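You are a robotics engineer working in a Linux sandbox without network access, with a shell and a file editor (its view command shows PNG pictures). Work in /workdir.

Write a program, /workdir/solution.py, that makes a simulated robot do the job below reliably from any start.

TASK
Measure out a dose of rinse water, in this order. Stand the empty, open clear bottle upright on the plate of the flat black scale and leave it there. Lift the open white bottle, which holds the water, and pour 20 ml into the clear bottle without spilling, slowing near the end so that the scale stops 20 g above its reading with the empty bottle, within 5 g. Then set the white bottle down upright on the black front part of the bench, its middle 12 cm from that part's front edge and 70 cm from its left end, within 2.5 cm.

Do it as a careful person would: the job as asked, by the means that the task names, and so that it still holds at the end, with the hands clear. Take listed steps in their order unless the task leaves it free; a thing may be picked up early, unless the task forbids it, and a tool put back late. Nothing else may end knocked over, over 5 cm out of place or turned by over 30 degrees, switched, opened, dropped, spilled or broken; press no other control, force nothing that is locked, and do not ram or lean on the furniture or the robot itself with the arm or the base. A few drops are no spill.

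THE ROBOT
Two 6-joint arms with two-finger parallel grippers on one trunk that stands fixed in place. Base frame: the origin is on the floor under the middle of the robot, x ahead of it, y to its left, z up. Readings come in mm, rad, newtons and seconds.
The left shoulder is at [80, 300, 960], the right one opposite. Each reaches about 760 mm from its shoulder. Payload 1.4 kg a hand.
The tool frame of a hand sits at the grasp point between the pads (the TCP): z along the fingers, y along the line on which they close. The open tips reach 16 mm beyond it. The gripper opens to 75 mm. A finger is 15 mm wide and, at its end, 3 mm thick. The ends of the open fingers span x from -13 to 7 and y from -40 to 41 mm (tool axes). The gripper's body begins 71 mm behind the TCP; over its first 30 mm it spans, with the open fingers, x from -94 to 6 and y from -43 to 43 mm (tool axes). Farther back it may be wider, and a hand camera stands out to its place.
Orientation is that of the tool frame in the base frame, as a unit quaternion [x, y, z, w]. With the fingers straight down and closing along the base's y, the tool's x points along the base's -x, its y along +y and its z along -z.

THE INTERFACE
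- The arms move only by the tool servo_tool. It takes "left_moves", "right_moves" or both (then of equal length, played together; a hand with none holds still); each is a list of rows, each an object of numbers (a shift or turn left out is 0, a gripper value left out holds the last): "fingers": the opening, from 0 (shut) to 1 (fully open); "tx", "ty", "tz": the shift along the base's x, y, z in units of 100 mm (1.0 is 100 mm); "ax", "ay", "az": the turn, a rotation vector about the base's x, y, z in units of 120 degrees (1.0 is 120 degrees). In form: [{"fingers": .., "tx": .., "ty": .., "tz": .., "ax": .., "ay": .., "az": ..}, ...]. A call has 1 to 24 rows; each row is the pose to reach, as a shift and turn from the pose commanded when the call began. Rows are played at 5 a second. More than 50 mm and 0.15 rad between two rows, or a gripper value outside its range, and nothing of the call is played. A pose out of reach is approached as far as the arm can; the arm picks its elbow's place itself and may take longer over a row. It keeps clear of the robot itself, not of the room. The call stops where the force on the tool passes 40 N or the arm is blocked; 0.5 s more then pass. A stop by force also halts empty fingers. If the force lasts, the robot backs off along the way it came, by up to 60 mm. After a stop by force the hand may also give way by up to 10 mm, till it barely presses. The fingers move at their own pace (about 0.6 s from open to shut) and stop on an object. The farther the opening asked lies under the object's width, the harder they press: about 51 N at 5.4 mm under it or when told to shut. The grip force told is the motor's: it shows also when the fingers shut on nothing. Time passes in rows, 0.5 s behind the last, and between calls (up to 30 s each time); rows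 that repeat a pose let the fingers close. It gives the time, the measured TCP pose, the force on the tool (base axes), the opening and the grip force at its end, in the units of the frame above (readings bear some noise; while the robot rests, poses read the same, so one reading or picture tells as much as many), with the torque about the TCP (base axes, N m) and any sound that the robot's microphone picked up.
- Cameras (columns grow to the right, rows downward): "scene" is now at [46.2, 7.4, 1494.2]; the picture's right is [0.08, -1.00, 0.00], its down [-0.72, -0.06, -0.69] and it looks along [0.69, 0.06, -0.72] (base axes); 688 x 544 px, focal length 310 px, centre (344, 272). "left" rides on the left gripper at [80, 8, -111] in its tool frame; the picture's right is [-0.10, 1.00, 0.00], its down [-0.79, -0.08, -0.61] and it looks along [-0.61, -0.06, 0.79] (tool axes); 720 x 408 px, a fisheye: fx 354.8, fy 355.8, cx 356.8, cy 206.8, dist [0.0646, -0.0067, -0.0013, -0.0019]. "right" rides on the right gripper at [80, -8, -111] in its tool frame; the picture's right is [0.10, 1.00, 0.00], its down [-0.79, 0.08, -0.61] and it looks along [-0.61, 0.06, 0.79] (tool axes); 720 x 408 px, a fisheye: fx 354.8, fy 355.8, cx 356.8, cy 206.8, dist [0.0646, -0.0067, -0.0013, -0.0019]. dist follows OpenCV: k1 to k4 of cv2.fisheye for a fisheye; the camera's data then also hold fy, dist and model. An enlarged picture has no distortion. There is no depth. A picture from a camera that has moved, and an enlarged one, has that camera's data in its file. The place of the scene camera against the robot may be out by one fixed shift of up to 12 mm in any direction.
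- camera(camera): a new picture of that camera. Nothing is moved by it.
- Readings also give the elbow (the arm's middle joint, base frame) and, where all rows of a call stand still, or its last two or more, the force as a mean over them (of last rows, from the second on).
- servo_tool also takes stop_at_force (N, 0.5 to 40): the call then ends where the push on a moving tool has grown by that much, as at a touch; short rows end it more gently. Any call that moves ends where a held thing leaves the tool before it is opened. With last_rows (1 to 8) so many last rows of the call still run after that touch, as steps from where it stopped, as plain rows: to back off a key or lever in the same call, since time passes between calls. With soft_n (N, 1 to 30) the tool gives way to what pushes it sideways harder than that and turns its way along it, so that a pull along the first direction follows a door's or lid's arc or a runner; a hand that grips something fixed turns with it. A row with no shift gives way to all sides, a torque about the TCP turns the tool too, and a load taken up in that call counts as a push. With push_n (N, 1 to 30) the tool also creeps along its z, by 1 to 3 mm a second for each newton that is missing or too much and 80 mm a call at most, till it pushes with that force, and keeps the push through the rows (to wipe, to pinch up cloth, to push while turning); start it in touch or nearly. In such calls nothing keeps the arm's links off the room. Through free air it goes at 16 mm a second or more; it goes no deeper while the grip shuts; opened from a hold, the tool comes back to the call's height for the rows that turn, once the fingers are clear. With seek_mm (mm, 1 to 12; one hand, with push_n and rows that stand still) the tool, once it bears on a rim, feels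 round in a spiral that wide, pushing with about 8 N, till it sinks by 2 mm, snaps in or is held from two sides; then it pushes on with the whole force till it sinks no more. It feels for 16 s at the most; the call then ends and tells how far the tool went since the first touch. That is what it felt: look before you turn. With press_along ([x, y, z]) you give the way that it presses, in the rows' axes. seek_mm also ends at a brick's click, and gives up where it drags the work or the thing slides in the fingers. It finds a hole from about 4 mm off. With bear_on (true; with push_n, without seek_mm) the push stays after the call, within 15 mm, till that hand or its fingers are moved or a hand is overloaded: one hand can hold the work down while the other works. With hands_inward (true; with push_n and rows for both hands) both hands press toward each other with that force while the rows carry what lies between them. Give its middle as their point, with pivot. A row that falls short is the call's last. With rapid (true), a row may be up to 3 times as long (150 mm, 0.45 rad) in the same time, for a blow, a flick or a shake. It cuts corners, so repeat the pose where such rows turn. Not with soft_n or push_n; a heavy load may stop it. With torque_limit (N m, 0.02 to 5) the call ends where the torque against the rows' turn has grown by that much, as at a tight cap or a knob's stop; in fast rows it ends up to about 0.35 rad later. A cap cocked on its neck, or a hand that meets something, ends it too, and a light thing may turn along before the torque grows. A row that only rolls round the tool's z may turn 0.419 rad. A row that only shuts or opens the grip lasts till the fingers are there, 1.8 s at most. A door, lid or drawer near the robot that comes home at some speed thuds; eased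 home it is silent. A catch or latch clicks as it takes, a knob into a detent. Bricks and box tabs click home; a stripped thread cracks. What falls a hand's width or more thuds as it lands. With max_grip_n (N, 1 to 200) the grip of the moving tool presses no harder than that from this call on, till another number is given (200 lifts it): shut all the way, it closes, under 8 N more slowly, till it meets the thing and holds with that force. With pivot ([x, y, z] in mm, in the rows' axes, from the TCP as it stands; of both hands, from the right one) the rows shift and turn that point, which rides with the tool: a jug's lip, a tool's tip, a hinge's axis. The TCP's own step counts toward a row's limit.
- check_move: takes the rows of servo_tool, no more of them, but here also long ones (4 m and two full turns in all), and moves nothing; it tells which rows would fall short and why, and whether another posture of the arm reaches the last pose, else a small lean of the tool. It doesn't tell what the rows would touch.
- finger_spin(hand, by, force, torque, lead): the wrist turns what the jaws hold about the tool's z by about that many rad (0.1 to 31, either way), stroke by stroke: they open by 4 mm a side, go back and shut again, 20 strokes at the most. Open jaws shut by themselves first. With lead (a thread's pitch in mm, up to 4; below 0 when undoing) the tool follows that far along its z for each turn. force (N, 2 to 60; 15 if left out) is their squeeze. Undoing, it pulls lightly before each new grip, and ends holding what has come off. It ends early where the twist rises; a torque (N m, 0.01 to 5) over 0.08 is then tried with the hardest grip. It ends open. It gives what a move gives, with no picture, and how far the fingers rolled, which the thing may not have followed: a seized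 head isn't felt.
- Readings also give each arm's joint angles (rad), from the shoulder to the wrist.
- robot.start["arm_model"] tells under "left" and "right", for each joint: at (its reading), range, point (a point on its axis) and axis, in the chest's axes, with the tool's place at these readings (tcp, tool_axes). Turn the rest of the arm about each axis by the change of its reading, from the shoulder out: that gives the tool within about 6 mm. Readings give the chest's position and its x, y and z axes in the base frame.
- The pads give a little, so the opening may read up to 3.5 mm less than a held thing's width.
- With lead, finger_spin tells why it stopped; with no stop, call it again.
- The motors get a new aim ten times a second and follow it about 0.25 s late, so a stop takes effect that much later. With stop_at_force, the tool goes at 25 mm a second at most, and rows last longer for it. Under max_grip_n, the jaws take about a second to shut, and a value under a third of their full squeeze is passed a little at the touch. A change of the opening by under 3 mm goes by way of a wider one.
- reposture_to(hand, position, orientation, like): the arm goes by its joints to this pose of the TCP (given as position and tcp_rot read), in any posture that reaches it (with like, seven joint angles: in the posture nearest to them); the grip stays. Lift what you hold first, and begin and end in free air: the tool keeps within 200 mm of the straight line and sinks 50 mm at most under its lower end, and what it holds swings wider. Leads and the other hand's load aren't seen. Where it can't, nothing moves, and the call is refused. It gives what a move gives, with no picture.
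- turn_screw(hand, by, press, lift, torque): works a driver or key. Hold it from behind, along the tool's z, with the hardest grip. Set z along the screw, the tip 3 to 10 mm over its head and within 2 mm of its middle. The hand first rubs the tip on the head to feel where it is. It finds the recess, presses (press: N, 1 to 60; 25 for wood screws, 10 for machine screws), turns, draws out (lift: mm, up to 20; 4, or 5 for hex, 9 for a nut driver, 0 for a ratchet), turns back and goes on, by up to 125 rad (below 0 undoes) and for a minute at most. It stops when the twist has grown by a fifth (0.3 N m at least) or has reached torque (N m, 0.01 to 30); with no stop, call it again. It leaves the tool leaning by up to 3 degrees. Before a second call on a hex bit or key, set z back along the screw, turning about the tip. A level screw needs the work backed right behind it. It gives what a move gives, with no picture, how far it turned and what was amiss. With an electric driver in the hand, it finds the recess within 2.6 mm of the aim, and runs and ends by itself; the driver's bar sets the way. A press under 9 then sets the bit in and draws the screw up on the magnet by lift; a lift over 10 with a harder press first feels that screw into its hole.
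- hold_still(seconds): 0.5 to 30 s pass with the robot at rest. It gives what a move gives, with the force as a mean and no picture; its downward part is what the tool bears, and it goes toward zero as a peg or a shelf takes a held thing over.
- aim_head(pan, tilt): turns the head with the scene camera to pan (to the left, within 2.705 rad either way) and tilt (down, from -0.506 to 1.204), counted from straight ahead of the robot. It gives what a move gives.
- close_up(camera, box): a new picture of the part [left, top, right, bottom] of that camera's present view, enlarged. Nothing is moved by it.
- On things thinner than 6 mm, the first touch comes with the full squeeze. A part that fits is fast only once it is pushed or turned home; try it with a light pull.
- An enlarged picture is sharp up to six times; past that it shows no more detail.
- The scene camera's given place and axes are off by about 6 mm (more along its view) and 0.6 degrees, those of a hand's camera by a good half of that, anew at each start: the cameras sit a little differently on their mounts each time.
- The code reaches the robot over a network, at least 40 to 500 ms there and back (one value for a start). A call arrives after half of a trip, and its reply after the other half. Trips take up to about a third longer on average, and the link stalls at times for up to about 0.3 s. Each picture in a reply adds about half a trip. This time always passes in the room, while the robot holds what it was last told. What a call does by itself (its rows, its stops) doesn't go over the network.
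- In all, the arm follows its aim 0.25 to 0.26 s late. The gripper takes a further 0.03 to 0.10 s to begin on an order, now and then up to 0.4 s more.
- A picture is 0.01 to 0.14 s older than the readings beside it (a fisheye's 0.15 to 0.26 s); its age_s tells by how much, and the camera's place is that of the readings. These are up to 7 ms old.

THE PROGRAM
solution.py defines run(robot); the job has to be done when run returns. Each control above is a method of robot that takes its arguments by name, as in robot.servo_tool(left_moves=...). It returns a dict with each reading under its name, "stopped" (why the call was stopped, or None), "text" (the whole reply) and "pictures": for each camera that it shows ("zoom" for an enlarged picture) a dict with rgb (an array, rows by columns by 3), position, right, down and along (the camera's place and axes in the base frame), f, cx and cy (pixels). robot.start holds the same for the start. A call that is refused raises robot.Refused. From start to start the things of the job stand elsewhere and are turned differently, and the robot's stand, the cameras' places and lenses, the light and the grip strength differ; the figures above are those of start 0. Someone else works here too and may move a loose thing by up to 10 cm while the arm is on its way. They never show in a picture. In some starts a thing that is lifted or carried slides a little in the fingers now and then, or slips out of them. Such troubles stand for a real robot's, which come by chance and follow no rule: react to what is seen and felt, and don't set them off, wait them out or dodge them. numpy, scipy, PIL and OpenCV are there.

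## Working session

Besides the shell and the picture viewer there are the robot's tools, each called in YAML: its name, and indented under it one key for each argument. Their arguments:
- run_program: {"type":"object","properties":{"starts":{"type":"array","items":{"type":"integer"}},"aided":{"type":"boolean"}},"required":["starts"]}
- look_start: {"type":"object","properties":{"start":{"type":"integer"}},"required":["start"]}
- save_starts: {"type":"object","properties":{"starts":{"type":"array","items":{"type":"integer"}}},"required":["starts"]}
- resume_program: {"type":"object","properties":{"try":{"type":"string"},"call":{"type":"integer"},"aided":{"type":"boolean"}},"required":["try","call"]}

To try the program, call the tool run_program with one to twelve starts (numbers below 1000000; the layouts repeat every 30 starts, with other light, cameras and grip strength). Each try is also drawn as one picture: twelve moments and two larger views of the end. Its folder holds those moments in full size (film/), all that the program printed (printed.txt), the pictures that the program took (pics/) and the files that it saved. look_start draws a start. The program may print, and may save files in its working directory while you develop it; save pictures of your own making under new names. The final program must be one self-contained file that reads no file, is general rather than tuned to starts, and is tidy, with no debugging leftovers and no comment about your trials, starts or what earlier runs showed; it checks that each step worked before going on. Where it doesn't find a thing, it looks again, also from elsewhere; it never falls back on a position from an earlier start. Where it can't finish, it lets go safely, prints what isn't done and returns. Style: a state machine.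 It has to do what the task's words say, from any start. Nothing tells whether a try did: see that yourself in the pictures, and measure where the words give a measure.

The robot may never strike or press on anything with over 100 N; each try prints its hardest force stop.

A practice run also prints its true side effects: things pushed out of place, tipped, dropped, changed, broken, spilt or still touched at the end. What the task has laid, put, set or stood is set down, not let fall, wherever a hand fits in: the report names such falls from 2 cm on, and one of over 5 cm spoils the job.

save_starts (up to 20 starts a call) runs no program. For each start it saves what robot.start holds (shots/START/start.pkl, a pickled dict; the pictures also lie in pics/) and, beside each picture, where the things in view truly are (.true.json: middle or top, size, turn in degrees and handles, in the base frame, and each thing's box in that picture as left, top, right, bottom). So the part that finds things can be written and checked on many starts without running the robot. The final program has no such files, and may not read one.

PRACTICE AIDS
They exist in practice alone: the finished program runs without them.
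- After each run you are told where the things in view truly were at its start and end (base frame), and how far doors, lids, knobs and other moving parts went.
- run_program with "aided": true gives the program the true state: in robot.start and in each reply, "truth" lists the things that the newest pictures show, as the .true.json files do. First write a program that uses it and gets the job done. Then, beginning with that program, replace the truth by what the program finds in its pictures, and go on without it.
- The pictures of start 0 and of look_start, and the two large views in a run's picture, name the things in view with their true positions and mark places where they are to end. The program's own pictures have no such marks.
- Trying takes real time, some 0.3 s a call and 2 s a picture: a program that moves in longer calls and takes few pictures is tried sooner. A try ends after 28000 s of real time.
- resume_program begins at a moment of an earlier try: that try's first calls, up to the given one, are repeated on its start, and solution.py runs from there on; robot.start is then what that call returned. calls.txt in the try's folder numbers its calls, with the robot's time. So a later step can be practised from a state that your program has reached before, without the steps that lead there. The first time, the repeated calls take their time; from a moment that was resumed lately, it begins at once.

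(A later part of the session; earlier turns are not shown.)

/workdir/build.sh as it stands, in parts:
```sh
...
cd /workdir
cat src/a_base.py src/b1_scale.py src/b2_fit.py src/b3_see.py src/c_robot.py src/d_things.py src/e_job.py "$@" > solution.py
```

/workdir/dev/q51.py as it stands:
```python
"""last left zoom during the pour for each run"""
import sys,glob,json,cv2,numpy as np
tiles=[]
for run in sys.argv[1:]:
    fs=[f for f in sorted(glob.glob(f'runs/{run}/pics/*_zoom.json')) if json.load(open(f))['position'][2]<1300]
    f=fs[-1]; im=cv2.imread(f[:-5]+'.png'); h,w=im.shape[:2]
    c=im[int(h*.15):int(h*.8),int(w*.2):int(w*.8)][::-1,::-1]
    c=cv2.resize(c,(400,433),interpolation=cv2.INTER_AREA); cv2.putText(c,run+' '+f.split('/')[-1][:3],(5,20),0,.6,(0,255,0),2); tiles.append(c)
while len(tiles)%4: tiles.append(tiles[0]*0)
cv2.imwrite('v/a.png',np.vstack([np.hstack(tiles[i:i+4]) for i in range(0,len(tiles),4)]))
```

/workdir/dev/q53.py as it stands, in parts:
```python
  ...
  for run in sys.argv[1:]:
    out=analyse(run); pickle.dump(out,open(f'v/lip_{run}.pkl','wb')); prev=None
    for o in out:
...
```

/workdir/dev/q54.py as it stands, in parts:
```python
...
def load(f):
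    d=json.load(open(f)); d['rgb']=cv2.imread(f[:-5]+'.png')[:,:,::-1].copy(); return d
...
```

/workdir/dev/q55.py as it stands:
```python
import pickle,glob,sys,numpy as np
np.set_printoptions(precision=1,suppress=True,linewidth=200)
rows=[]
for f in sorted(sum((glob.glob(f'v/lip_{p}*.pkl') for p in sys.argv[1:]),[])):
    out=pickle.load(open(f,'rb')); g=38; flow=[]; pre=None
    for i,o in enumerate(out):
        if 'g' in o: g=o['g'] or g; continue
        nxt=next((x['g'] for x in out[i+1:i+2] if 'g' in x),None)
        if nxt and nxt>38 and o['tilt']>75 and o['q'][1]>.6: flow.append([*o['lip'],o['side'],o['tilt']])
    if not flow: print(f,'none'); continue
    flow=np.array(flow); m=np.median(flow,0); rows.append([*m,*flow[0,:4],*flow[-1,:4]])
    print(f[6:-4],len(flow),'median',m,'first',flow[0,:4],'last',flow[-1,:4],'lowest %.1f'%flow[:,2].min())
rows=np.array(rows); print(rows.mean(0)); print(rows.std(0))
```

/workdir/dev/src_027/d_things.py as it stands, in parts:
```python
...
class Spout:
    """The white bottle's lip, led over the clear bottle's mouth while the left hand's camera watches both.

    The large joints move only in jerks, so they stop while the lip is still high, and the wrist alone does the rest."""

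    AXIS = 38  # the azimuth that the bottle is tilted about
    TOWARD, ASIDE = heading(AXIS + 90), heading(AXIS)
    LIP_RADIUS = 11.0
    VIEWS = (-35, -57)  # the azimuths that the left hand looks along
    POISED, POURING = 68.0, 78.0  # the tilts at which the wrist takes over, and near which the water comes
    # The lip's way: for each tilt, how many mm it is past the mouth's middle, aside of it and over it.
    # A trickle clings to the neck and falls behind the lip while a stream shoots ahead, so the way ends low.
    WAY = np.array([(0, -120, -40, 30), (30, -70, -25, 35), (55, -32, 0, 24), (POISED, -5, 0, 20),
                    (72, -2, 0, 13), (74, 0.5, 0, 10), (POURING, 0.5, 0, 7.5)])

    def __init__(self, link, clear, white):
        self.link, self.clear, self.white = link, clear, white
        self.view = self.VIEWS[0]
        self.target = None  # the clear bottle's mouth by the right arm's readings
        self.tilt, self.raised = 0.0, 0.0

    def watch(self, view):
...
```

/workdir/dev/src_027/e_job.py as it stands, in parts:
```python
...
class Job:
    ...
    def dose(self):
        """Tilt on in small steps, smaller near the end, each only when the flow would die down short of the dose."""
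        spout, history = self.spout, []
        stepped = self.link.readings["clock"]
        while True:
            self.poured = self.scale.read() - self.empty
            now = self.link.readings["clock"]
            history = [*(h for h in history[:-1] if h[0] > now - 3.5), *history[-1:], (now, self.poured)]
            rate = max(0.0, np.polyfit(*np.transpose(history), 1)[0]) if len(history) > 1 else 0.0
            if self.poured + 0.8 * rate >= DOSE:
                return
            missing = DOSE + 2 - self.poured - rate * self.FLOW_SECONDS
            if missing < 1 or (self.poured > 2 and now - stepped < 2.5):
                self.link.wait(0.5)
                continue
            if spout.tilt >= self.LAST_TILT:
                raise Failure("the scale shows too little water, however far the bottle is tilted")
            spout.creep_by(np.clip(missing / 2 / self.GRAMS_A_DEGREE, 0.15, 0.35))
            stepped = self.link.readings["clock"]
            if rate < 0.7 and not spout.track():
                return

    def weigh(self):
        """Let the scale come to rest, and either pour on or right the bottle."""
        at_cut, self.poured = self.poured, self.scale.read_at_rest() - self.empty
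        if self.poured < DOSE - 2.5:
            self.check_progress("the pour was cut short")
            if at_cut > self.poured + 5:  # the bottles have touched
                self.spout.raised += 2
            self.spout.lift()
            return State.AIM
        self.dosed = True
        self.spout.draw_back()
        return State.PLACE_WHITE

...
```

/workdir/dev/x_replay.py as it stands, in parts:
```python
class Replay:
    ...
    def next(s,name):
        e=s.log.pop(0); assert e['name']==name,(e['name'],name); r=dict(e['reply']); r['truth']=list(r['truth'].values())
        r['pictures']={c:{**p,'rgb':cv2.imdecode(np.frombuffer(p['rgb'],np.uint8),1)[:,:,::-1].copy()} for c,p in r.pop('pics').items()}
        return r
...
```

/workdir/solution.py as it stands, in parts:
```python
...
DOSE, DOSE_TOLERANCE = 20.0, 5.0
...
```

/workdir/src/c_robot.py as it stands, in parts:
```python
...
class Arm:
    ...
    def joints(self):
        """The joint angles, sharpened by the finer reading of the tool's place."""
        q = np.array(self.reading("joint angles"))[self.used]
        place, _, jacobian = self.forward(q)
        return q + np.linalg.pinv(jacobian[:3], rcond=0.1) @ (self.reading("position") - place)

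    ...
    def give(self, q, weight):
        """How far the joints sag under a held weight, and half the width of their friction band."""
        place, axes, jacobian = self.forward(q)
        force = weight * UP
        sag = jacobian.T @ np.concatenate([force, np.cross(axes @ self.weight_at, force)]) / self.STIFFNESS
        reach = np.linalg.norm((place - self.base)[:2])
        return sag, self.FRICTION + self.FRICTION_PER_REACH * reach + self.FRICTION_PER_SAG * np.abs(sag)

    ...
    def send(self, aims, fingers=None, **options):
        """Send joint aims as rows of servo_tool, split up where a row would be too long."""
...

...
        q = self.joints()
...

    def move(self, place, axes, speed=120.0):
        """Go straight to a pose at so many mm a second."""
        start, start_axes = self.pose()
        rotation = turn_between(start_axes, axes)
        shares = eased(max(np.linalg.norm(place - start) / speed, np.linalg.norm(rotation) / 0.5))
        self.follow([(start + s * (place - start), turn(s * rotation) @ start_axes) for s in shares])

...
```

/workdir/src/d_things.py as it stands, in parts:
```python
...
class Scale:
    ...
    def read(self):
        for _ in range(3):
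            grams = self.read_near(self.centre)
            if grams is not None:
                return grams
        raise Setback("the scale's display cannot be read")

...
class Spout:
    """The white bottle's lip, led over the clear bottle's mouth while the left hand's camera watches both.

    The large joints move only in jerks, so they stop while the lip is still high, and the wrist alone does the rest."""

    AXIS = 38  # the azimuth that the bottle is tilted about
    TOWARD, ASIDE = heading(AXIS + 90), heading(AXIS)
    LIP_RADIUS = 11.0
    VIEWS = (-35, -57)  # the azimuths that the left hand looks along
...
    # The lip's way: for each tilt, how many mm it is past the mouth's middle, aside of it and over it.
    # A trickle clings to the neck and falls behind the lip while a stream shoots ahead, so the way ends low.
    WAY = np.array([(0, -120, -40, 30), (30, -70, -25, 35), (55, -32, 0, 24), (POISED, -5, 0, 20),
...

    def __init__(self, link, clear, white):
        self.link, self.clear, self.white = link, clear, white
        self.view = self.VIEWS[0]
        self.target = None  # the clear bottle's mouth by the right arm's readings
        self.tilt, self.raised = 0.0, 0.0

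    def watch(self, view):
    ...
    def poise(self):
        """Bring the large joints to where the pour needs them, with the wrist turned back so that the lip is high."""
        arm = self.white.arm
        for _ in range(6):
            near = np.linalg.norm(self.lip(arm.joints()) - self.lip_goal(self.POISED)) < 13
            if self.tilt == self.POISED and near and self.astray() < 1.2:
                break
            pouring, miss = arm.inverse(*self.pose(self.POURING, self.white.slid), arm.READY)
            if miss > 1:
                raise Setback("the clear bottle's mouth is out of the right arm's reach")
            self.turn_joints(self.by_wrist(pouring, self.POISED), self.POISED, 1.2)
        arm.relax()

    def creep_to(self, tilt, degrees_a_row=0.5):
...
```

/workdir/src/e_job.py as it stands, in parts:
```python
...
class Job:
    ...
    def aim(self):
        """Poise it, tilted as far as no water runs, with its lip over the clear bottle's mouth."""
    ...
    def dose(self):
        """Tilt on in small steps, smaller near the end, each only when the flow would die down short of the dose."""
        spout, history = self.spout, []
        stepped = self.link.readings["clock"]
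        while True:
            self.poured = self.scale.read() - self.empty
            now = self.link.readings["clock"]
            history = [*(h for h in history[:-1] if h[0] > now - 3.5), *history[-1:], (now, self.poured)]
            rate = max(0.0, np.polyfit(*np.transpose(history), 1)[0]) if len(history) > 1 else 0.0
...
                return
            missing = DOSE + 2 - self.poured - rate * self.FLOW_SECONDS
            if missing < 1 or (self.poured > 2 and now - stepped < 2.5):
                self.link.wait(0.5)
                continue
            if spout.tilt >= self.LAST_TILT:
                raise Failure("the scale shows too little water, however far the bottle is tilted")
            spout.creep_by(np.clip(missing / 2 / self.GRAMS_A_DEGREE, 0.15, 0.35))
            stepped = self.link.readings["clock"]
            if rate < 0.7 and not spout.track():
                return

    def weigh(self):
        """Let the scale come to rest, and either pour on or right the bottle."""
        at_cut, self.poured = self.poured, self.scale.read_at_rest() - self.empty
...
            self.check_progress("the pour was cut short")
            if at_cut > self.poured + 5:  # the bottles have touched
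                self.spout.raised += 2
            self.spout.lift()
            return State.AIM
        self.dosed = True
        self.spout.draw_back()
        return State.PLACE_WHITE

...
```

```bash
cd /workdir; cp -r src dev/src_027; python - <<'EOF'
def sub(f,a,b):
    s=open(f).read(); assert s.count(a)==1,(f,a); open(f,'w').write(s.replace(a,b))
sub('src/c_robot.py','''    def move(self, place, axes, speed=120.0):''','''    def relax(self):
        """Aim the three large joints at where they stand, or they would slowly creep on against their friction."""
        q = self.joints()
        self.send([np.append((q + self.give(q, self.weight)[0])[:3], self.aim[3:])] * 2)

    def move(self, place, axes, speed=120.0):''')
sub('src/d_things.py','''self.POISED), self.POISED, 1.2)
''','''self.POISED), self.POISED, 1.2)
        arm.relax()
''')
sub('src/d_things.py','POISED, POURING = 68.0, 78.0  # the tilts at which the wrist takes over, and near which the water comes',
 'POISED, POURING = 68.0, 80.0  # the tilts at which the wrist takes over, and round which the water runs')
sub('src/d_things.py','(72, -2, 0, 13), (74, 0.5, 0, 10), (POURING, 0.5, 0, 7.5)])','(72, -3, 0, 13), (74, -1.5, 0, 10), (77, -1.5, 0, 7)])')
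sub('src/e_job.py','if self.poured + 0.8 * rate >= DOSE:','if self.poured + max(0.8 * rate, 2) >= DOSE:')
sub('src/e_job.py','if self.poured < DOSE - 2.5:','if self.poured < DOSE - 3:')
EOF
./build.sh; diff dev/solution_027.py solution.py; sed -n 1,200p dev/mock.py | grep -n "argv\|def \|^class" | head -30; timeout 500 python dev/mock.py 1 0 0 8 19 28 2>&1 | tail -20
```

```text
609a610,614
>     def relax(self):
>         """Aim the three large joints at where they stand, or they would slowly creep on against their friction."""
>         q = self.joints()
>         self.send([np.append((q + self.give(q, self.weight)[0])[:3], self.aim[3:])] * 2)
> 
897c902
<     POISED, POURING = 68.0, 78.0  # the tilts at which the wrist takes over, and near which the water comes
---
>     POISED, POURING = 68.0, 80.0  # the tilts at which the wrist takes over, and round which the water runs
901c906
<                     (72, -2, 0, 13), (74, 0.5, 0, 10), (POURING, 0.5, 0, 7.5)])
---
>                     (72, -3, 0, 13), (74, -1.5, 0, 10), (77, -1.5, 0, 7)])
1007a1013
>         arm.relax()
1268c1274
<             if self.poured + 0.8 * rate >= DOSE:
---
>             if self.poured + max(0.8 * rate, 2) >= DOSE:
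1284c1290
<         if self.poured < DOSE - 2.5:
---
>         if self.poured < DOSE - 3:
7:class Mock:
9:    def __init__(s,n,G,seed,move=0):
18:        def follow(a,poses,weight=None):
23:        def fit(sh,pic,foot,up,fr,*o_):
34:    def true(s,h):
36:    def tick(s,dt):
40:    def rep(s,**k):
45:    def level(s,f): return 778 if abs(f[0]-s.disp[0]-105)<90 and abs(f[1]-s.disp[1])<85 else 760
46:    def servo_tool(s,left_moves=None,right_moves=None,**k):
77:    def hold_still(s,seconds): s.tick(seconds); return s.rep()
78:    def aim_head(s,**k): return s.rep()
79:    def view(s,c):
84:    def camera(s,camera): r=s.rep(); r['pictures']={camera:s.view(camera)}; return r
85:    def close_up(s,camera,box):
89:    seed,move=int(sys.argv[1]),int(sys.argv[2]); src=open('/workdir/solution.py').read().split('# ---- dev')[0]
92:    for n in list(map(int,sys.argv[3:])) or range(30):
0 263s 93p water 18.2 goal 2 gap 3.4 lip [-0.8 -2.3  6.5] 2.7  | 
8 263s 91p water 19.1 goal 5 gap 4.5 lip [ 1.8 -0.8  6.5] 2.1  | 
19 259s 91p water 17.5 goal 0 gap 4.6 lip [-0.5 -3.   6.6] 3.3  | 
28 263s 92p water 18.2 goal 4 gap 4.6 lip [ 1.7 -0.5  6.6] 2.0  | 
```

run_program:
  starts: [148,149,150,151,152,153,154,155,156,157,158,159]

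```text
start 148: the program ran to its end; ended at 297 s after 201 calls; force stops 0; side effects: none; picture: runs/029_start148/film.png
truly, at the start (base frame, mm): clear spray bottle middle [557.0, 248.0, 850.0], turned 79.0 degrees; parcel scale pan top [603.0, 20.0, 778.0], turned -90.0 degrees; alcohol refill bottle middle [609.0, -177.0, 835.0], turned -99.0 degrees; repair bench top [840.0, -90.0, 760.0], turned -90.0 degrees; red refill cap middle [600.0, -300.0, 768.0], turned -90.0 degrees; parcel scale tare button middle [499.0, -35.0, 779.0], slid to -0.0 (shut 0.0, open 2.0); spray button middle [676.0, 478.0, 776.0], slid to -0.0 (shut 0.0, open 5.0); parcel scale middle [585.0, 20.0, 769.0], turned -90.0 degrees; red socket switch middle [750.0, 253.0, 798.0], turned to -12.0 degrees (shut -12.0, open 12.0); white spray head middle [777.0, 509.0, 776.0], turned -73.0 degrees; white phone frame middle [777.0, -369.0, 764.0], turned -63.0 degrees; steel screw tray middle [760.0, 70.0, 766.0], turned -86.0 degrees
truly, at the end (base frame, mm): clear spray bottle middle [574.0, -6.0, 868.0], turned 50.0 degrees; parcel scale pan top [603.0, 20.0, 778.0], turned -90.0 degrees; alcohol refill bottle middle [512.0, -184.0, 835.0], turned -97.0 degrees; repair bench top [840.0, -90.0, 760.0], turned -90.0 degrees
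truly, parts that move: parcel scale tare button slides from 0 (shut) to 2 (open) mm: -0 at the start, -0 to -0 on the way, -0 at the end; spray button slides from 0 (shut) to 5 (open) mm: -0 at the start, -0 to -0 on the way, -0 at the end; red socket switch turns from -12 (shut) to 12 (open) degrees: -12 at the start, -12 to -12 on the way, -12 at the end
Poured 18 g; the white bottle stands 3 mm from its goal.

start 149: the program ran to its end; ended at 276 s after 192 calls; force stops 0; side effects: none; picture: runs/029_start149/film.png
truly, at the start (base frame, mm): clear spray bottle middle [635.0, 222.0, 850.0], turned -112.0 degrees; parcel scale pan top [646.0, 70.0, 778.0], turned -90.0 degrees; alcohol refill bottle middle [677.0, -141.0, 835.0], turned -113.0 degrees; repair bench top [890.0, -40.0, 760.0], turned -90.0 degrees; red refill cap middle [650.0, -250.0, 768.0], turned -90.0 degrees; parcel scale tare button middle [542.0, 15.0, 779.0], slid to -0.0 (shut 0.0, open 2.0); parcel scale middle [628.0, 70.0, 769.0], turned -90.0 degrees; red socket switch middle [800.0, 303.0, 798.0], turned to -12.0 degrees (shut -12.0, open 12.0); spray button middle [726.0, 528.0, 776.0], slid to -0.0 (shut 0.0, open 5.0); white spray head middle [827.0, 559.0, 776.0], turned -73.0 degrees
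truly, at the end (base frame, mm): clear spray bottle middle [618.0, 49.0, 868.0], turned -139.0 degrees; parcel scale pan top [646.0, 70.0, 778.0], turned -90.0 degrees; alcohol refill bottle middle [561.0, -139.0, 835.0], turned -108.0 degrees; repair bench top [890.0, -40.0, 760.0], turned -90.0 degrees
truly, parts that move: parcel scale tare button slides from 0 (shut) to 2 (open) mm: -0 at the start, -0 to -0 on the way, -0 at the end; red socket switch turns from -12 (shut) to 12 (open) degrees: -12 at the start, -12 to -12 on the way, -12 at the end; spray button slides from 0 (shut) to 5 (open) mm: -0 at the start, -0 to -0 on the way, -0 at the end
Poured 18 g; the white bottle stands 1 mm from its goal.

start 150: the program ran to its end; ended at 301 s after 182 calls; force stops 0; side effects: something was spilt; picture: runs/029_start150/film.png
truly, at the start (base frame, mm): clear spray bottle middle [614.0, 260.0, 850.0], turned 114.0 degrees; parcel scale pan top [618.0, 93.0, 778.0], turned -90.0 degrees; alcohol refill bottle middle [645.0, -118.0, 835.0], turned 24.0 degrees; repair bench top [890.0, -40.0, 760.0], turned -90.0 degrees; red refill cap middle [650.0, -250.0, 768.0], turned -90.0 degrees; parcel scale tare button middle [514.0, 38.0, 779.0], slid to -0.0 (shut 0.0, open 2.0); parcel scale middle [600.0, 93.0, 769.0], turned -90.0 degrees; red socket switch middle [800.0, 303.0, 798.0], turned to -12.0 degrees (shut -12.0, open 12.0); spray button middle [726.0, 528.0, 776.0], slid to -0.0 (shut 0.0, open 5.0); steel screw tray middle [775.0, 143.0, 766.0], turned -86.0 degrees
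truly, at the end (base frame, mm): clear spray bottle middle [590.0, 64.0, 868.0], turned 83.0 degrees; parcel scale pan top [618.0, 93.0, 778.0], turned -90.0 degrees; alcohol refill bottle middle [563.0, -136.0, 835.0], turned 17.0 degrees; repair bench top [890.0, -40.0, 760.0], turned -90.0 degrees
truly, parts that move: parcel scale tare button slides from 0 (shut) to 2 (open) mm: -0 at the start, -0 to -0 on the way, -0 at the end; red socket switch turns from -12 (shut) to 12 (open) degrees: -12 at the start, -12 to -12 on the way, -12 at the end; spray button slides from 0 (shut) to 5 (open) mm: -0 at the start, -0 to -0 on the way, -0 at the end
Poured 18 g; the white bottle stands 2 mm from its goal.

start 151: the program ran to its end; ended at 254 s after 187 calls; force stops 0; side effects: none; picture: runs/029_start151/film.png
truly, at the start (base frame, mm): clear spray bottle middle [469.0, 206.0, 850.0], turned -22.0 degrees; parcel scale pan top [518.0, 44.0, 778.0], turned -90.0 degrees; alcohol refill bottle middle [522.0, -165.0, 835.0], turned 146.0 degrees; repair bench top [790.0, -90.0, 760.0], turned -90.0 degrees; red refill cap middle [550.0, -300.0, 768.0], turned -90.0 degrees; parcel scale middle [500.0, 44.0, 769.0], turned -90.0 degrees; parcel scale tare button middle [414.0, -11.0, 779.0], slid to -0.0 (shut 0.0, open 2.0); spray button middle [626.0, 478.0, 776.0], slid to -0.0 (shut 0.0, open 5.0); red socket switch middle [700.0, 253.0, 798.0], turned to -12.0 degrees (shut -12.0, open 12.0); white spray head middle [727.0, 509.0, 776.0], turned -73.0 degrees; white phone frame middle [727.0, -369.0, 764.0], turned -63.0 degrees; steel screw tray middle [675.0, 94.0, 766.0], turned -86.0 degrees; large phone battery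 middle [782.0, -179.0, 783.0], turned -93.0 degrees; white tablet middle [789.0, -174.0, 773.0], turned -95.0 degrees; opened smartphone middle [793.0, -181.0, 782.0], turned -93.0 degrees; main circuit board middle [741.0, -518.0, 761.0], turned -91.0 degrees
truly, at the end (base frame, mm): clear spray bottle middle [521.0, 41.0, 868.0], turned -43.0 degrees; parcel scale pan top [518.0, 44.0, 778.0], turned -90.0 degrees; alcohol refill bottle middle [461.0, -190.0, 835.0], turned 142.0 degrees; repair bench top [790.0, -90.0, 760.0], turned -90.0 degrees
truly, parts that move: parcel scale tare button slides from 0 (shut) to 2 (open) mm: -0 at the start, -0 to -0 on the way, -0 at the end; spray button slides from 0 (shut) to 5 (open) mm: -0 at the start, -0 to -0 on the way, -0 at the end; red socket switch turns from -12 (shut) to 12 (open) degrees: -12 at the start, -12 to -12 on the way, -12 at the end
Poured 18 g; the white bottle stands 3 mm from its goal.

start 152: the program ran to its end; ended at 279 s after 194 calls; force stops 0; side effects: none; picture: runs/029_start152/film.png
truly, at the start (base frame, mm): clear spray bottle middle [585.0, 317.0, 850.0], turned -171.0 degrees; parcel scale pan top [621.0, 70.0, 778.0], turned -90.0 degrees; alcohol refill bottle middle [636.0, -98.0, 835.0], turned -89.0 degrees; repair bench top [840.0, -40.0, 760.0], turned -90.0 degrees; red refill cap middle [600.0, -250.0, 768.0], turned -90.0 degrees; parcel scale tare button middle [517.0, 15.0, 779.0], slid to -0.0 (shut 0.0, open 2.0); spray button middle [676.0, 528.0, 776.0], slid to -0.0 (shut 0.0, open 5.0); white phone frame middle [777.0, -319.0, 764.0], turned -63.0 degrees; white spray head middle [777.0, 559.0, 776.0], turned -73.0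 degrees; parcel scale middle [603.0, 70.0, 769.0], turned -90.0 degrees
truly, at the end (base frame, mm): clear spray bottle middle [596.0, 49.0, 868.0], turned 152.0 degrees; parcel scale pan top [621.0, 70.0, 778.0], turned -90.0 degrees; alcohol refill bottle middle [509.0, -136.0, 835.0], turned -89.0 degrees; repair bench top [840.0, -40.0, 760.0], turned -90.0 degrees
truly, parts that move: parcel scale tare button slides from 0 (shut) to 2 (open) mm: -0 at the start, -0 to -0 on the way, -0 at the end; spray button slides from 0 (shut) to 5 (open) mm: -0 at the start, -0 to -0 on the way, -0 at the end; red socket switch turns from -12 (shut) to 12 (open) degrees: -12 at the start, -12 to -12 on the way, -12 at the end
Poured 21 g; the white bottle stands 1 mm from its goal.

start 153: the program ran to its end; ended at 257 s after 203 calls; force stops 0; side effects: none; picture: runs/029_start153/film.png
truly, at the start (base frame, mm): clear spray bottle middle [576.0, 191.0, 850.0], turned 113.0 degrees; parcel scale pan top [584.0, -30.0, 778.0], turned -90.0 degrees; alcohol refill bottle middle [618.0, -198.0, 835.0], turned 158.0 degrees; repair bench top [790.0, -140.0, 760.0], turned -90.0 degrees; red refill cap middle [550.0, -350.0, 768.0], turned -90.0 degrees; parcel scale tare button middle [480.0, -85.0, 779.0], slid to -0.0 (shut 0.0, open 2.0); spray button middle [626.0, 428.0, 776.0], slid to -0.0 (shut 0.0, open 5.0); white spray head middle [727.0, 459.0, 776.0], turned -73.0 degrees; red socket switch middle [700.0, 203.0, 798.0], turned to -12.0 degrees (shut -12.0, open 12.0); parcel scale middle [566.0, -30.0, 769.0], turned -90.0 degrees; white phone frame middle [727.0, -419.0, 764.0], turned -63.0 degrees; large phone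 battery middle [782.0, -229.0, 783.0], turned -93.0 degrees; white tablet middle [789.0, -224.0, 773.0], turned -95.0 degrees; opened smartphone middle [793.0, -231.0, 782.0], turned -93.0 degrees; black tablet middle [802.0, -234.0, 764.0], turned -93.0 degrees; repaired blue phone middle [815.0, 330.0, 764.0], turned -12.0 degrees
truly, at the end (base frame, mm): clear spray bottle middle [585.0, -35.0, 868.0], turned 91.0 degrees; parcel scale pan top [584.0, -30.0, 778.0], turned -90.0 degrees; alcohol refill bottle middle [463.0, -237.0, 835.0], turned 156.0 degrees; repair bench top [790.0, -140.0, 760.0], turned -90.0 degrees
truly, parts that move: parcel scale tare button slides from 0 (shut) to 2 (open) mm: -0 at the start, -0 to -0 on the way, -0 at the end; spray button slides from 0 (shut) to 5 (open) mm: -0 at the start, -0 to -0 on the way, -0 at the end; red socket switch turns from -12 (shut) to 12 (open) degrees: -12 at the start, -12 to -12 on the way, -12 at the end
Poured 19 g; the white bottle stands 3 mm from its goal.

start 154: the program ran to its end; ended at 293 s after 179 calls; force stops 0; side effects: none; picture: runs/029_start154/film.png
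truly, at the start (base frame, mm): clear spray bottle middle [614.0, 329.0, 850.0], turned 164.0 degrees; parcel scale pan top [626.0, 70.0, 778.0], turned -90.0 degrees; alcohol refill bottle middle [632.0, -134.0, 835.0], turned 86.0 degrees; repair bench top [840.0, -40.0, 760.0], turned -90.0 degrees; red refill cap middle [600.0, -250.0, 768.0], turned -90.0 degrees; parcel scale tare button middle [522.0, 15.0, 779.0], slid to -0.0 (shut 0.0, open 2.0); parcel scale middle [608.0, 70.0, 769.0], turned -90.0 degrees; red socket switch middle [750.0, 303.0, 798.0], turned to -12.0 degrees (shut -12.0, open 12.0); spray button middle [676.0, 528.0, 776.0], slid to -0.0 (shut 0.0, open 5.0); white phone frame middle [777.0, -319.0, 764.0], turned -63.0 degrees; white spray head middle [777.0, 559.0, 776.0], turned -73.0 degrees; steel screw tray middle [783.0, 120.0, 766.0], turned -86.0 degrees
truly, at the end (base frame, mm): clear spray bottle middle [597.0, 51.0, 868.0], turned 123.0 degrees; parcel scale pan top [626.0, 70.0, 778.0], turned -90.0 degrees; alcohol refill bottle middle [519.0, -131.0, 835.0], turned 98.0 degrees; repair bench top [840.0, -40.0, 760.0], turned -90.0 degrees
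truly, parts that move: parcel scale tare button slides from 0 (shut) to 2 (open) mm: -0 at the start, -0 to -0 on the way, -0 at the end; red socket switch turns from -12 (shut) to 12 (open) degrees: -12 at the start, -12 to -12 on the way, -12 at the end; spray button slides from 0 (shut) to 5 (open) mm: -0 at the start, -0 to -0 on the way, -0 at the end
Poured 19 g; the white bottle stands 10 mm from its goal.

start 155: the program ran to its end; ended at 257 s after 188 calls; force stops 0; side effects: none; picture: runs/029_start155/film.png
truly, at the start (base frame, mm): clear spray bottle middle [523.0, 141.0, 850.0], turned -11.0 degrees; parcel scale pan top [568.0, -2.0, 778.0], turned -90.0 degrees; alcohol refill bottle middle [581.0, -180.0, 835.0], turned 149.0 degrees; repair bench top [840.0, -140.0, 760.0], turned -90.0 degrees; red refill cap middle [600.0, -350.0, 768.0], turned -90.0 degrees; parcel scale tare button middle [464.0, -57.0, 779.0], slid to -0.0 (shut 0.0, open 2.0); spray button middle [676.0, 428.0, 776.0], slid to -0.0 (shut 0.0, open 5.0); parcel scale middle [550.0, -2.0, 769.0], turned -90.0 degrees; white spray head middle [777.0, 459.0, 776.0], turned -73.0 degrees; red socket switch middle [750.0, 203.0, 798.0], turned to -12.0 degrees (shut -12.0, open 12.0); white phone frame middle [777.0, -419.0, 764.0], turned -63.0 degrees; steel screw tray middle [725.0, 48.0, 766.0], turned -86.0 degrees
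truly, at the end (base frame, mm): clear spray bottle middle [570.0, -3.0, 868.0], turned -27.0 degrees; parcel scale pan top [568.0, -2.0, 778.0], turned -90.0 degrees; alcohol refill bottle middle [512.0, -238.0, 835.0], turned 141.0 degrees; repair bench top [840.0, -140.0, 760.0], turned -90.0 degrees
truly, parts that move: parcel scale tare button slides from 0 (shut) to 2 (open) mm: -0 at the start, -0 to -0 on the way, -0 at the end; spray button slides from 0 (shut) to 5 (open) mm: -0 at the start, -0 to -0 on the way, -0 at the end; red socket switch turns from -12 (shut) to 12 (open) degrees: -12 at the start, -12 to -12 on the way, -12 at the end
Poured 20 g; the white bottle stands 4 mm from its goal.

start 156: the program ran to its end; ended at 243 s after 173 calls; force stops 0; side effects: none; picture: runs/029_start156/film.png
truly, at the start (base frame, mm): clear spray bottle middle [483.0, 173.0, 850.0], turned 159.0 degrees; parcel scale pan top [518.0, 3.0, 778.0], turned -90.0 degrees; alcohol refill bottle middle [519.0, -199.0, 835.0], turned -32.0 degrees; repair bench top [790.0, -140.0, 760.0], turned -90.0 degrees; red refill cap middle [550.0, -350.0, 768.0], turned -90.0 degrees; parcel scale tare button middle [414.0, -52.0, 779.0], slid to -0.0 (shut 0.0, open 2.0); spray button middle [626.0, 428.0, 776.0], slid to -0.0 (shut 0.0, open 5.0); white spray head middle [727.0, 459.0, 776.0], turned -73.0 degrees; red socket switch middle [700.0, 203.0, 798.0], turned to -12.0 degrees (shut -12.0, open 12.0); parcel scale middle [500.0, 3.0, 769.0], turned -90.0 degrees; white phone frame middle [727.0, -419.0, 764.0], turned -63.0 degrees; steel screw tray middle [675.0, 53.0, 766.0], turned -86.0 degrees; large phone battery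 middle [782.0, -229.0, 783.0], turned -93.0 degrees; white tablet middle [789.0, -224.0, 773.0], turned -95.0 degrees; opened smartphone middle [793.0, -231.0, 782.0], turned -93.0 degrees; black tablet middle [802.0, -234.0, 764.0], turned -93.0 degrees
truly, at the end (base frame, mm): clear spray bottle middle [525.0, 2.0, 868.0], turned 141.0 degrees; parcel scale pan top [518.0, 3.0, 778.0], turned -90.0 degrees; alcohol refill bottle middle [453.0, -242.0, 835.0], turned -35.0 degrees; repair bench top [790.0, -140.0, 760.0], turned -90.0 degrees
truly, parts that move: parcel scale tare button slides from 0 (shut) to 2 (open) mm: -0 at the start, -0 to -0 on the way, -0 at the end; spray button slides from 0 (shut) to 5 (open) mm: -0 at the start, -0 to -0 on the way, -0 at the end; red socket switch turns from -12 (shut) to 12 (open) degrees: -12 at the start, -12 to -12 on the way, -12 at the end
Poured 18 g; the white bottle stands 8 mm from its goal.

start 157: the program ran to its end; ended at 330 s after 195 calls; force stops 0; side effects: something was spilt; picture: runs/029_start157/film.png
truly, at the start (base frame, mm): clear spray bottle middle [614.0, 273.0, 850.0], turned 132.0 degrees; parcel scale pan top [625.0, 70.0, 778.0], turned -90.0 degrees; alcohol refill bottle middle [635.0, -135.0, 835.0], turned -179.0 degrees; repair bench top [840.0, -40.0, 760.0], turned -90.0 degrees; red refill cap middle [600.0, -250.0, 768.0], turned -90.0 degrees; parcel scale tare button middle [521.0, 15.0, 779.0], slid to -0.0 (shut 0.0, open 2.0); parcel scale middle [607.0, 70.0, 769.0], turned -90.0 degrees; red socket switch middle [750.0, 303.0, 798.0], turned to -12.0 degrees (shut -12.0, open 12.0); spray button middle [676.0, 528.0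, 776.0], slid to -0.0 (shut 0.0, open 5.0); white phone frame middle [777.0, -319.0, 764.0], turned -63.0 degrees; white spray head middle [777.0, 559.0, 776.0], turned -73.0 degrees; steel screw tray middle [782.0, 120.0, 766.0], turned -86.0 degrees; main circuit board middle [791.0, -468.0, 761.0], turned -91.0 degrees
truly, at the end (base frame, mm): clear spray bottle middle [600.0, 50.0, 868.0], turned 100.0 degrees; parcel scale pan top [625.0, 70.0, 778.0], turned -90.0 degrees; alcohol refill bottle middle [513.0, -140.0, 835.0], turned -176.0 degrees; repair bench top [840.0, -40.0, 760.0], turned -90.0 degrees
truly, parts that move: parcel scale tare button slides from 0 (shut) to 2 (open) mm: -0 at the start, -0 to -0 on the way, -0 at the end; red socket switch turns from -12 (shut) to 12 (open) degrees: -12 at the start, -12 to -12 on the way, -12 at the end; spray button slides from 0 (shut) to 5 (open) mm: -0 at the start, -0 to -0 on the way, -0 at the end
Poured 18 g; the white bottle stands 4 mm from its goal.

start 158: the program ran to its end; ended at 295 s after 220 calls; force stops 0; side effects: none; picture: runs/029_start158/film.png
truly, at the start (base frame, mm): clear spray bottle middle [642.0, 315.0, 850.0], turned -47.0 degrees; parcel scale pan top [669.0, 70.0, 778.0], turned -90.0 degrees; alcohol refill bottle middle [696.0, -93.0, 835.0], turned 92.0 degrees; repair bench top [890.0, -40.0, 760.0], turned -90.0 degrees; red refill cap middle [650.0, -250.0, 768.0], turned -90.0 degrees; parcel scale tare button middle [565.0, 15.0, 779.0], slid to -0.0 (shut 0.0, open 2.0); parcel scale middle [651.0, 70.0, 769.0], turned -90.0 degrees; red socket switch middle [800.0, 303.0, 798.0], turned to -12.0 degrees (shut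 -12.0, open 12.0)
truly, at the end (base frame, mm): clear spray bottle middle [643.0, 51.0, 868.0], turned -84.0 degrees; parcel scale pan top [669.0, 70.0, 778.0], turned -90.0 degrees; alcohol refill bottle middle [569.0, -136.0, 835.0], turned 96.0 degrees; repair bench top [890.0, -40.0, 760.0], turned -90.0 degrees
truly, parts that move: parcel scale tare button slides from 0 (shut) to 2 (open) mm: -0 at the start, -0 to -0 on the way, -0 at the end; red socket switch turns from -12 (shut) to 12 (open) degrees: -12 at the start, -12 to -12 on the way, -12 at the end; spray button slides from 0 (shut) to 5 (open) mm: -0 at the start, -0 to -0 on the way, -0 at the end
FETCH_WHITE: the right arm was stopped: stopped in row 6 (right hand): the held thing left the tool; the commanded pose is now the measured one
Poured 20 g; the white bottle stands 10 mm from its goal.

start 159: the program ran to its end; ended at 259 s after 190 calls; force stops 0; side effects: none; picture: runs/029_start159/film.png
truly, at the start (base frame, mm): clear spray bottle middle [584.0, 225.0, 850.0], turned 30.0 degrees; parcel scale pan top [618.0, 49.0, 778.0], turned -90.0 degrees; alcohol refill bottle middle [619.0, -120.0, 835.0], turned -118.0 degrees; repair bench top [890.0, -90.0, 760.0], turned -90.0 degrees; red refill cap middle [650.0, -300.0, 768.0], turned -90.0 degrees; parcel scale tare button middle [514.0, -6.0, 779.0], slid to -0.0 (shut 0.0, open 2.0); parcel scale middle [600.0, 49.0, 769.0], turned -90.0 degrees; spray button middle [726.0, 478.0, 776.0], slid to -0.0 (shut 0.0, open 5.0); red socket switch middle [800.0, 253.0, 798.0], turned to -12.0 degrees (shut -12.0, open 12.0); white spray head middle [827.0, 509.0, 776.0], turned -73.0 degrees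; steel screw tray middle [775.0, 99.0, 766.0], turned -86.0 degrees
truly, at the end (base frame, mm): clear spray bottle middle [593.0, 29.0, 868.0], turned 3.0 degrees; parcel scale pan top [618.0, 49.0, 778.0], turned -90.0 degrees; alcohol refill bottle middle [563.0, -182.0, 835.0], turned -122.0 degrees; repair bench top [890.0, -90.0, 760.0], turned -90.0 degrees
truly, parts that move: parcel scale tare button slides from 0 (shut) to 2 (open) mm: -0 at the start, -0 to -0 on the way, -0 at the end; spray button slides from 0 (shut) to 5 (open) mm: -0 at the start, -0 to -0 on the way, -0 at the end; red socket switch turns from -12 (shut) to 12 (open) degrees: -12 at the start, -12 to -12 on the way, -12 at the end
Poured 20 g; the white bottle stands 4 mm from its goal.
```

```bash
cd /workdir; cp solution.py dev/solution_029.py; rm -f v/a.png; python dev/q54.py $(cd runs; ls -d 029_*); cp v/a.png v/b.png; python dev/q51.py $(cd runs; ls -d 029_*); (cd runs; ls -d 029_*) | OMP_NUM_THREADS=1 xargs -P 2 -I{} sh -c 'python dev/q53.py {} > v/lip_{}.txt 2>&1'; python dev/q55.py 029; for s in 150 157; do tail -16 v/lip_029_start$s.txt | cut -c1-150; done
```

```text
029_start148 5 median [-1.2 -2.6  5.9 -2.8 79.5] first [-1.4 -2.5  5.9 -2.8] last [-0.6 -2.9  5.9 -2.9] lowest 5.8
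029_start149 8 median [-0.1 -0.1  6.3 -0.1 79.7] first [-0.7 -0.1  5.9 -0.2] last [ 1.1 -0.4  6.2 -0.1] lowest 5.9
029_start150 7 median [-0.6 -2.7  6.1 -2.8 77.4] first [-0.3 -3.   5.7 -3. ] last [-0.8 -3.1  5.7 -3.2] lowest 5.7
029_start151 4 median [-2.5 -2.3  6.1 -2.9 79.5] first [-2.4 -2.3  6.  -2.8] last [-2.8 -2.3  6.2 -2.9] lowest 6.0
029_start152 5 median [-0.9 -0.8  6.3 -1.1 78.8] first [-1.3 -0.8  6.6 -1.1] last [-0.2 -0.1  7.9 -0.1] lowest 5.8
029_start153 5 median [ 1.1 -2.9  6.2 -2.5 80.1] first [ 0.3 -2.6  6.3 -2.4] last [ 1.3 -3.   6.1 -2.6] lowest 6.0
029_start154 5 median [-0.3  1.6  7.7  1.3 79.9] first [-0.3  1.7  7.9  1.5] last [-1.1  1.6  7.6  1.2] lowest 7.6
029_start155 5 median [-1.7 -0.9  6.6 -1.3 80.1] first [-1.4 -0.8  6.8 -1.1] last [ 0.2 -1.3  6.2 -1.2] lowest 6.2
029_start156 3 median [-3.1 -0.1  6.1 -0.9 80.6] first [-3.1 -0.1  6.1 -0.9] last [-4.7  1.2  8.1 -0. ] lowest 5.9
029_start157 3 median [-0.2 -1.4  5.8 -1.4 80. ] first [-0.3 -1.2  6.2 -1.2] last [-0.2 -1.5  5.6 -1.5] lowest 5.6
029_start158 5 median [ 1.5 -0.5  6.6 -0.1 80. ] first [ 1.5 -0.8  5.7 -0.4] last [ 0.  -0.1  7.5 -0.1] lowest 5.7
029_start159 4 median [-0.3 -0.9  6.4 -1.  79.6] first [-0.8 -0.6  6.6 -0.8] last [ 0.5 -1.3  6.  -1.1] lowest 6.0
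[-0.7 -1.1  6.3 -1.3 79.6 -0.8 -1.1  6.3 -1.3 -0.6 -1.1  6.6 -1.2]
[1.3 1.3 0.5 1.2 0.8 1.2 1.3 0.6 1.3 1.6 1.5 0.9 1.4]
 106 -35 lip [-6.   1.8 17.8] side 0.2 tilt 66.9 yaw 127.1 [0.64, 1.3] depth by two views minus by size 0.3  
 108 -35 lip [-3.4 -0.7 11.5] side -1.5 tilt 73.1 yaw 131.6 [0.63, 1.13]   
 111 -35 lip [-1.7 -0.7 10.5] side -1.1 tilt 75.5 yaw 131.8 [0.62, 0.96]   112 g 38; 
 114 -35 lip [-1.7 -0.7 10.4] side -1.1 tilt 76.0 yaw 132.1 [0.62, 0.98]   115 g 38; 
 118 -35 lip [-1.7 -0.9  9.8] side -1.3 tilt 76.2 yaw 131.8 [0.62, 0.96]   119 g 38; 
 121 -35 lip [-2.5 -0.7 10. ] side -1.3 tilt 76.7 yaw 132.0 [0.62, 0.97]   122 g 38; 
 125 -35 lip [-1.7 -1.   9.6] side -1.4 tilt 76.6 yaw 132.4 [0.63, 0.95]   126 g 38; 
 128 -35 lip [-1.9 -2.3  6.5] side -2.7 tilt 77.3 yaw 131.6 [0.6, 0.92]   129 g 38; 
 131 -35 lip [-0.4 -2.6  6.3] side -2.6 tilt 77.5 yaw 132.7 [0.61, 0.96]   132 g 38; 
 135 -35 lip [-0.3 -3.   5.7] side -3.0 tilt 75.8 yaw 134.4 [0.61, 0.95]   136 g 40; 
 138 -35 lip [-0.7 -2.4  6.7] side -2.5 tilt 76.3 yaw 134.0 [0.6, 0.89]   139 g 41; 142 g 41; 
 144 -35 lip [-0.2 -2.6  6.5] side -2.6 tilt 76.4 yaw 134.3 [0.6, 0.91]   145 g 41; 147 g 41; 
 149 -35 lip [-0.5 -2.6  6.3] side -2.6 tilt 77.4 yaw 132.7 [0.61, 0.91]   150 g 41; 153 g 41; 
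 155 -35 lip [-0.6 -2.7  6.1] side -2.8 tilt 78.2 yaw 133.5 [0.61, 0.89]   156 g 43; 158 g 44; 
 160 -35 lip [-0.7 -2.9  5.8] side -2.9 tilt 78.7 yaw 133.6 [0.62, 0.9]   161 g 49; 164 g 51; 
 166 -35 lip [-0.8 -3.1  5.7] side -3.2 tilt 79.8 yaw 133.5 [0.59, 0.89]   167 g 55; 169 g 56; 173 g 56; 175 g 56; 177 g 56; 205 g 56; 206 g 56; 207 g
 126 -35 lip [-1.1  1.5 11. ] side 1.2 tilt 73.1 yaw 122.2 [0.61, 1.26]   127 g 38; 
 130 -35 lip [-0.2  1.4 11. ] side 1.3 tilt 73.2 yaw 122.8 [0.61, 1.26]   131 g 38; 
 133 -35 lip [0.2 0.  8.1] side 0.1 tilt 73.7 yaw 122.6 [0.61, 1.25]   134 g 38; 
 136 -35 lip [ 0.7 -0.1  8.1] side 0.1 tilt 74.0 yaw 122.8 [0.6, 1.23]   138 g 38; 
 140 -35 lip [ 0.8 -0.2  8. ] side 0.0 tilt 74.4 yaw 123.1 [0.6, 1.21]   141 g 38; 
 143 -35 lip [ 1.  -0.4  7.9] side -0.1 tilt 74.6 yaw 123.4 [0.61, 1.2]   144 g 38; 
 147 -35 lip [ 0.4 -0.3  7.7] side -0.2 tilt 75.4 yaw 123.8 [0.6, 1.18]   148 g 38; 
 150 -35 lip [-0.7 -0.3  7.8] side -0.5 tilt 75.8 yaw 123.5 [0.62, 1.17]   151 g 38; 
 154 -35 lip [-0.5 -0.6  7.5] side -0.7 tilt 76.3 yaw 124.0 [0.63, 1.14]   155 g 38; 
 157 -35 lip [-1.2 -0.5  7.4] side -0.8 tilt 76.9 yaw 124.7 [0.62, 1.13]   158 g 38; 
 160 -35 lip [-1.7 -0.6  7.2] side -1.0 tilt 78.0 yaw 125.4 [0.62, 1.13]   161 g 38; 
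 164 -35 lip [-1.4 -0.6  6.8] side -1.0 tilt 78.2 yaw 129.3 [0.6, 1.1]   165 g 38; 
 167 -35 lip [-2.5 -0.5  6.7] side -1.1 tilt 79.0 yaw 129.6 [0.6, 1.1]   168 g 38; 
 170 -35 lip [-0.3 -1.2  6.2] side -1.2 tilt 80.0 yaw 129.4 [0.6, 1.03]   171 g 41; 174 g 42; 
 176 -35 lip [-0.1 -1.4  5.8] side -1.4 tilt 79.7 yaw 128.9 [0.57, 0.87]   177 g 47; 179 g 49; 
 181 -35 lip [-0.2 -1.5  5.6] side -1.5 tilt 80.3 yaw 128.1 [0.62, 0.92]   182 g 54; 185 g 56; 188 g 56; 190 g 56; 192 g 56; 220 g 56; 221 g 56; 222 g
```

View /workdir/v/b.png

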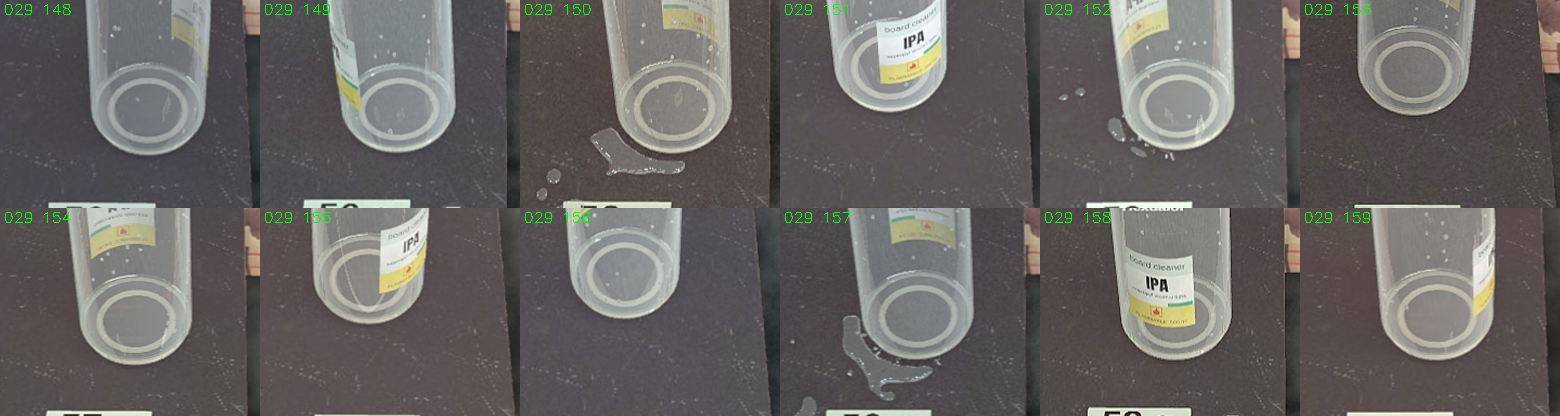

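```bash
cd /workdir; cat > dev/q57.py <<'EOF'
"""left zoom and the following display zoom, round the start of the flow"""
import sys,glob,json,cv2,pickle,numpy as np
rows=[]
for run in sys.argv[1:]:
    out=pickle.load(open(f'v/lip_{run}.pkl','rb'))
    L=[(o['n'],out[i+1]['n'],out[i+1]['g']) for i,o in enumerate(out[:-1]) if 'lip' in o and 'g' in out[i+1] and o['tilt']>74]
    k=next(i for i,x in enumerate(L) if x[2] and x[2]>38); L=L[max(0,k-1):k+4]; ts=[]
    for n,m,g in L:
        im=cv2.imread(f'runs/{run}/pics/{n:03d}_zoom.png'); h,w=im.shape[:2]
        c=cv2.resize(im[int(h*.15):int(h*.72),int(w*.25):int(w*.75)][::-1,::-1],(320,365),interpolation=cv2.INTER_AREA)
        d=cv2.imread(f'runs/{run}/pics/{m:03d}_zoom.png'); h,w=d.shape[:2]
        d=(255*(cv2.resize(d[:int(h*.42)],(320,110),interpolation=cv2.INTER_AREA)/255.)**.7).astype(np.uint8)
        cv2.putText(c,f'{run[-3:]} #{n} {g}g',(5,18),0,.6,(0,255,0),2); ts.append(np.vstack([c,d]))
    rows.append(np.hstack(ts+[ts[0]*0]*(5-len(ts))))
cv2.imwrite('v/a.png',np.vstack(rows))
EOF
python dev/q57.py 029_start150 029_start157 029_start152
```

```text
(no output)
```

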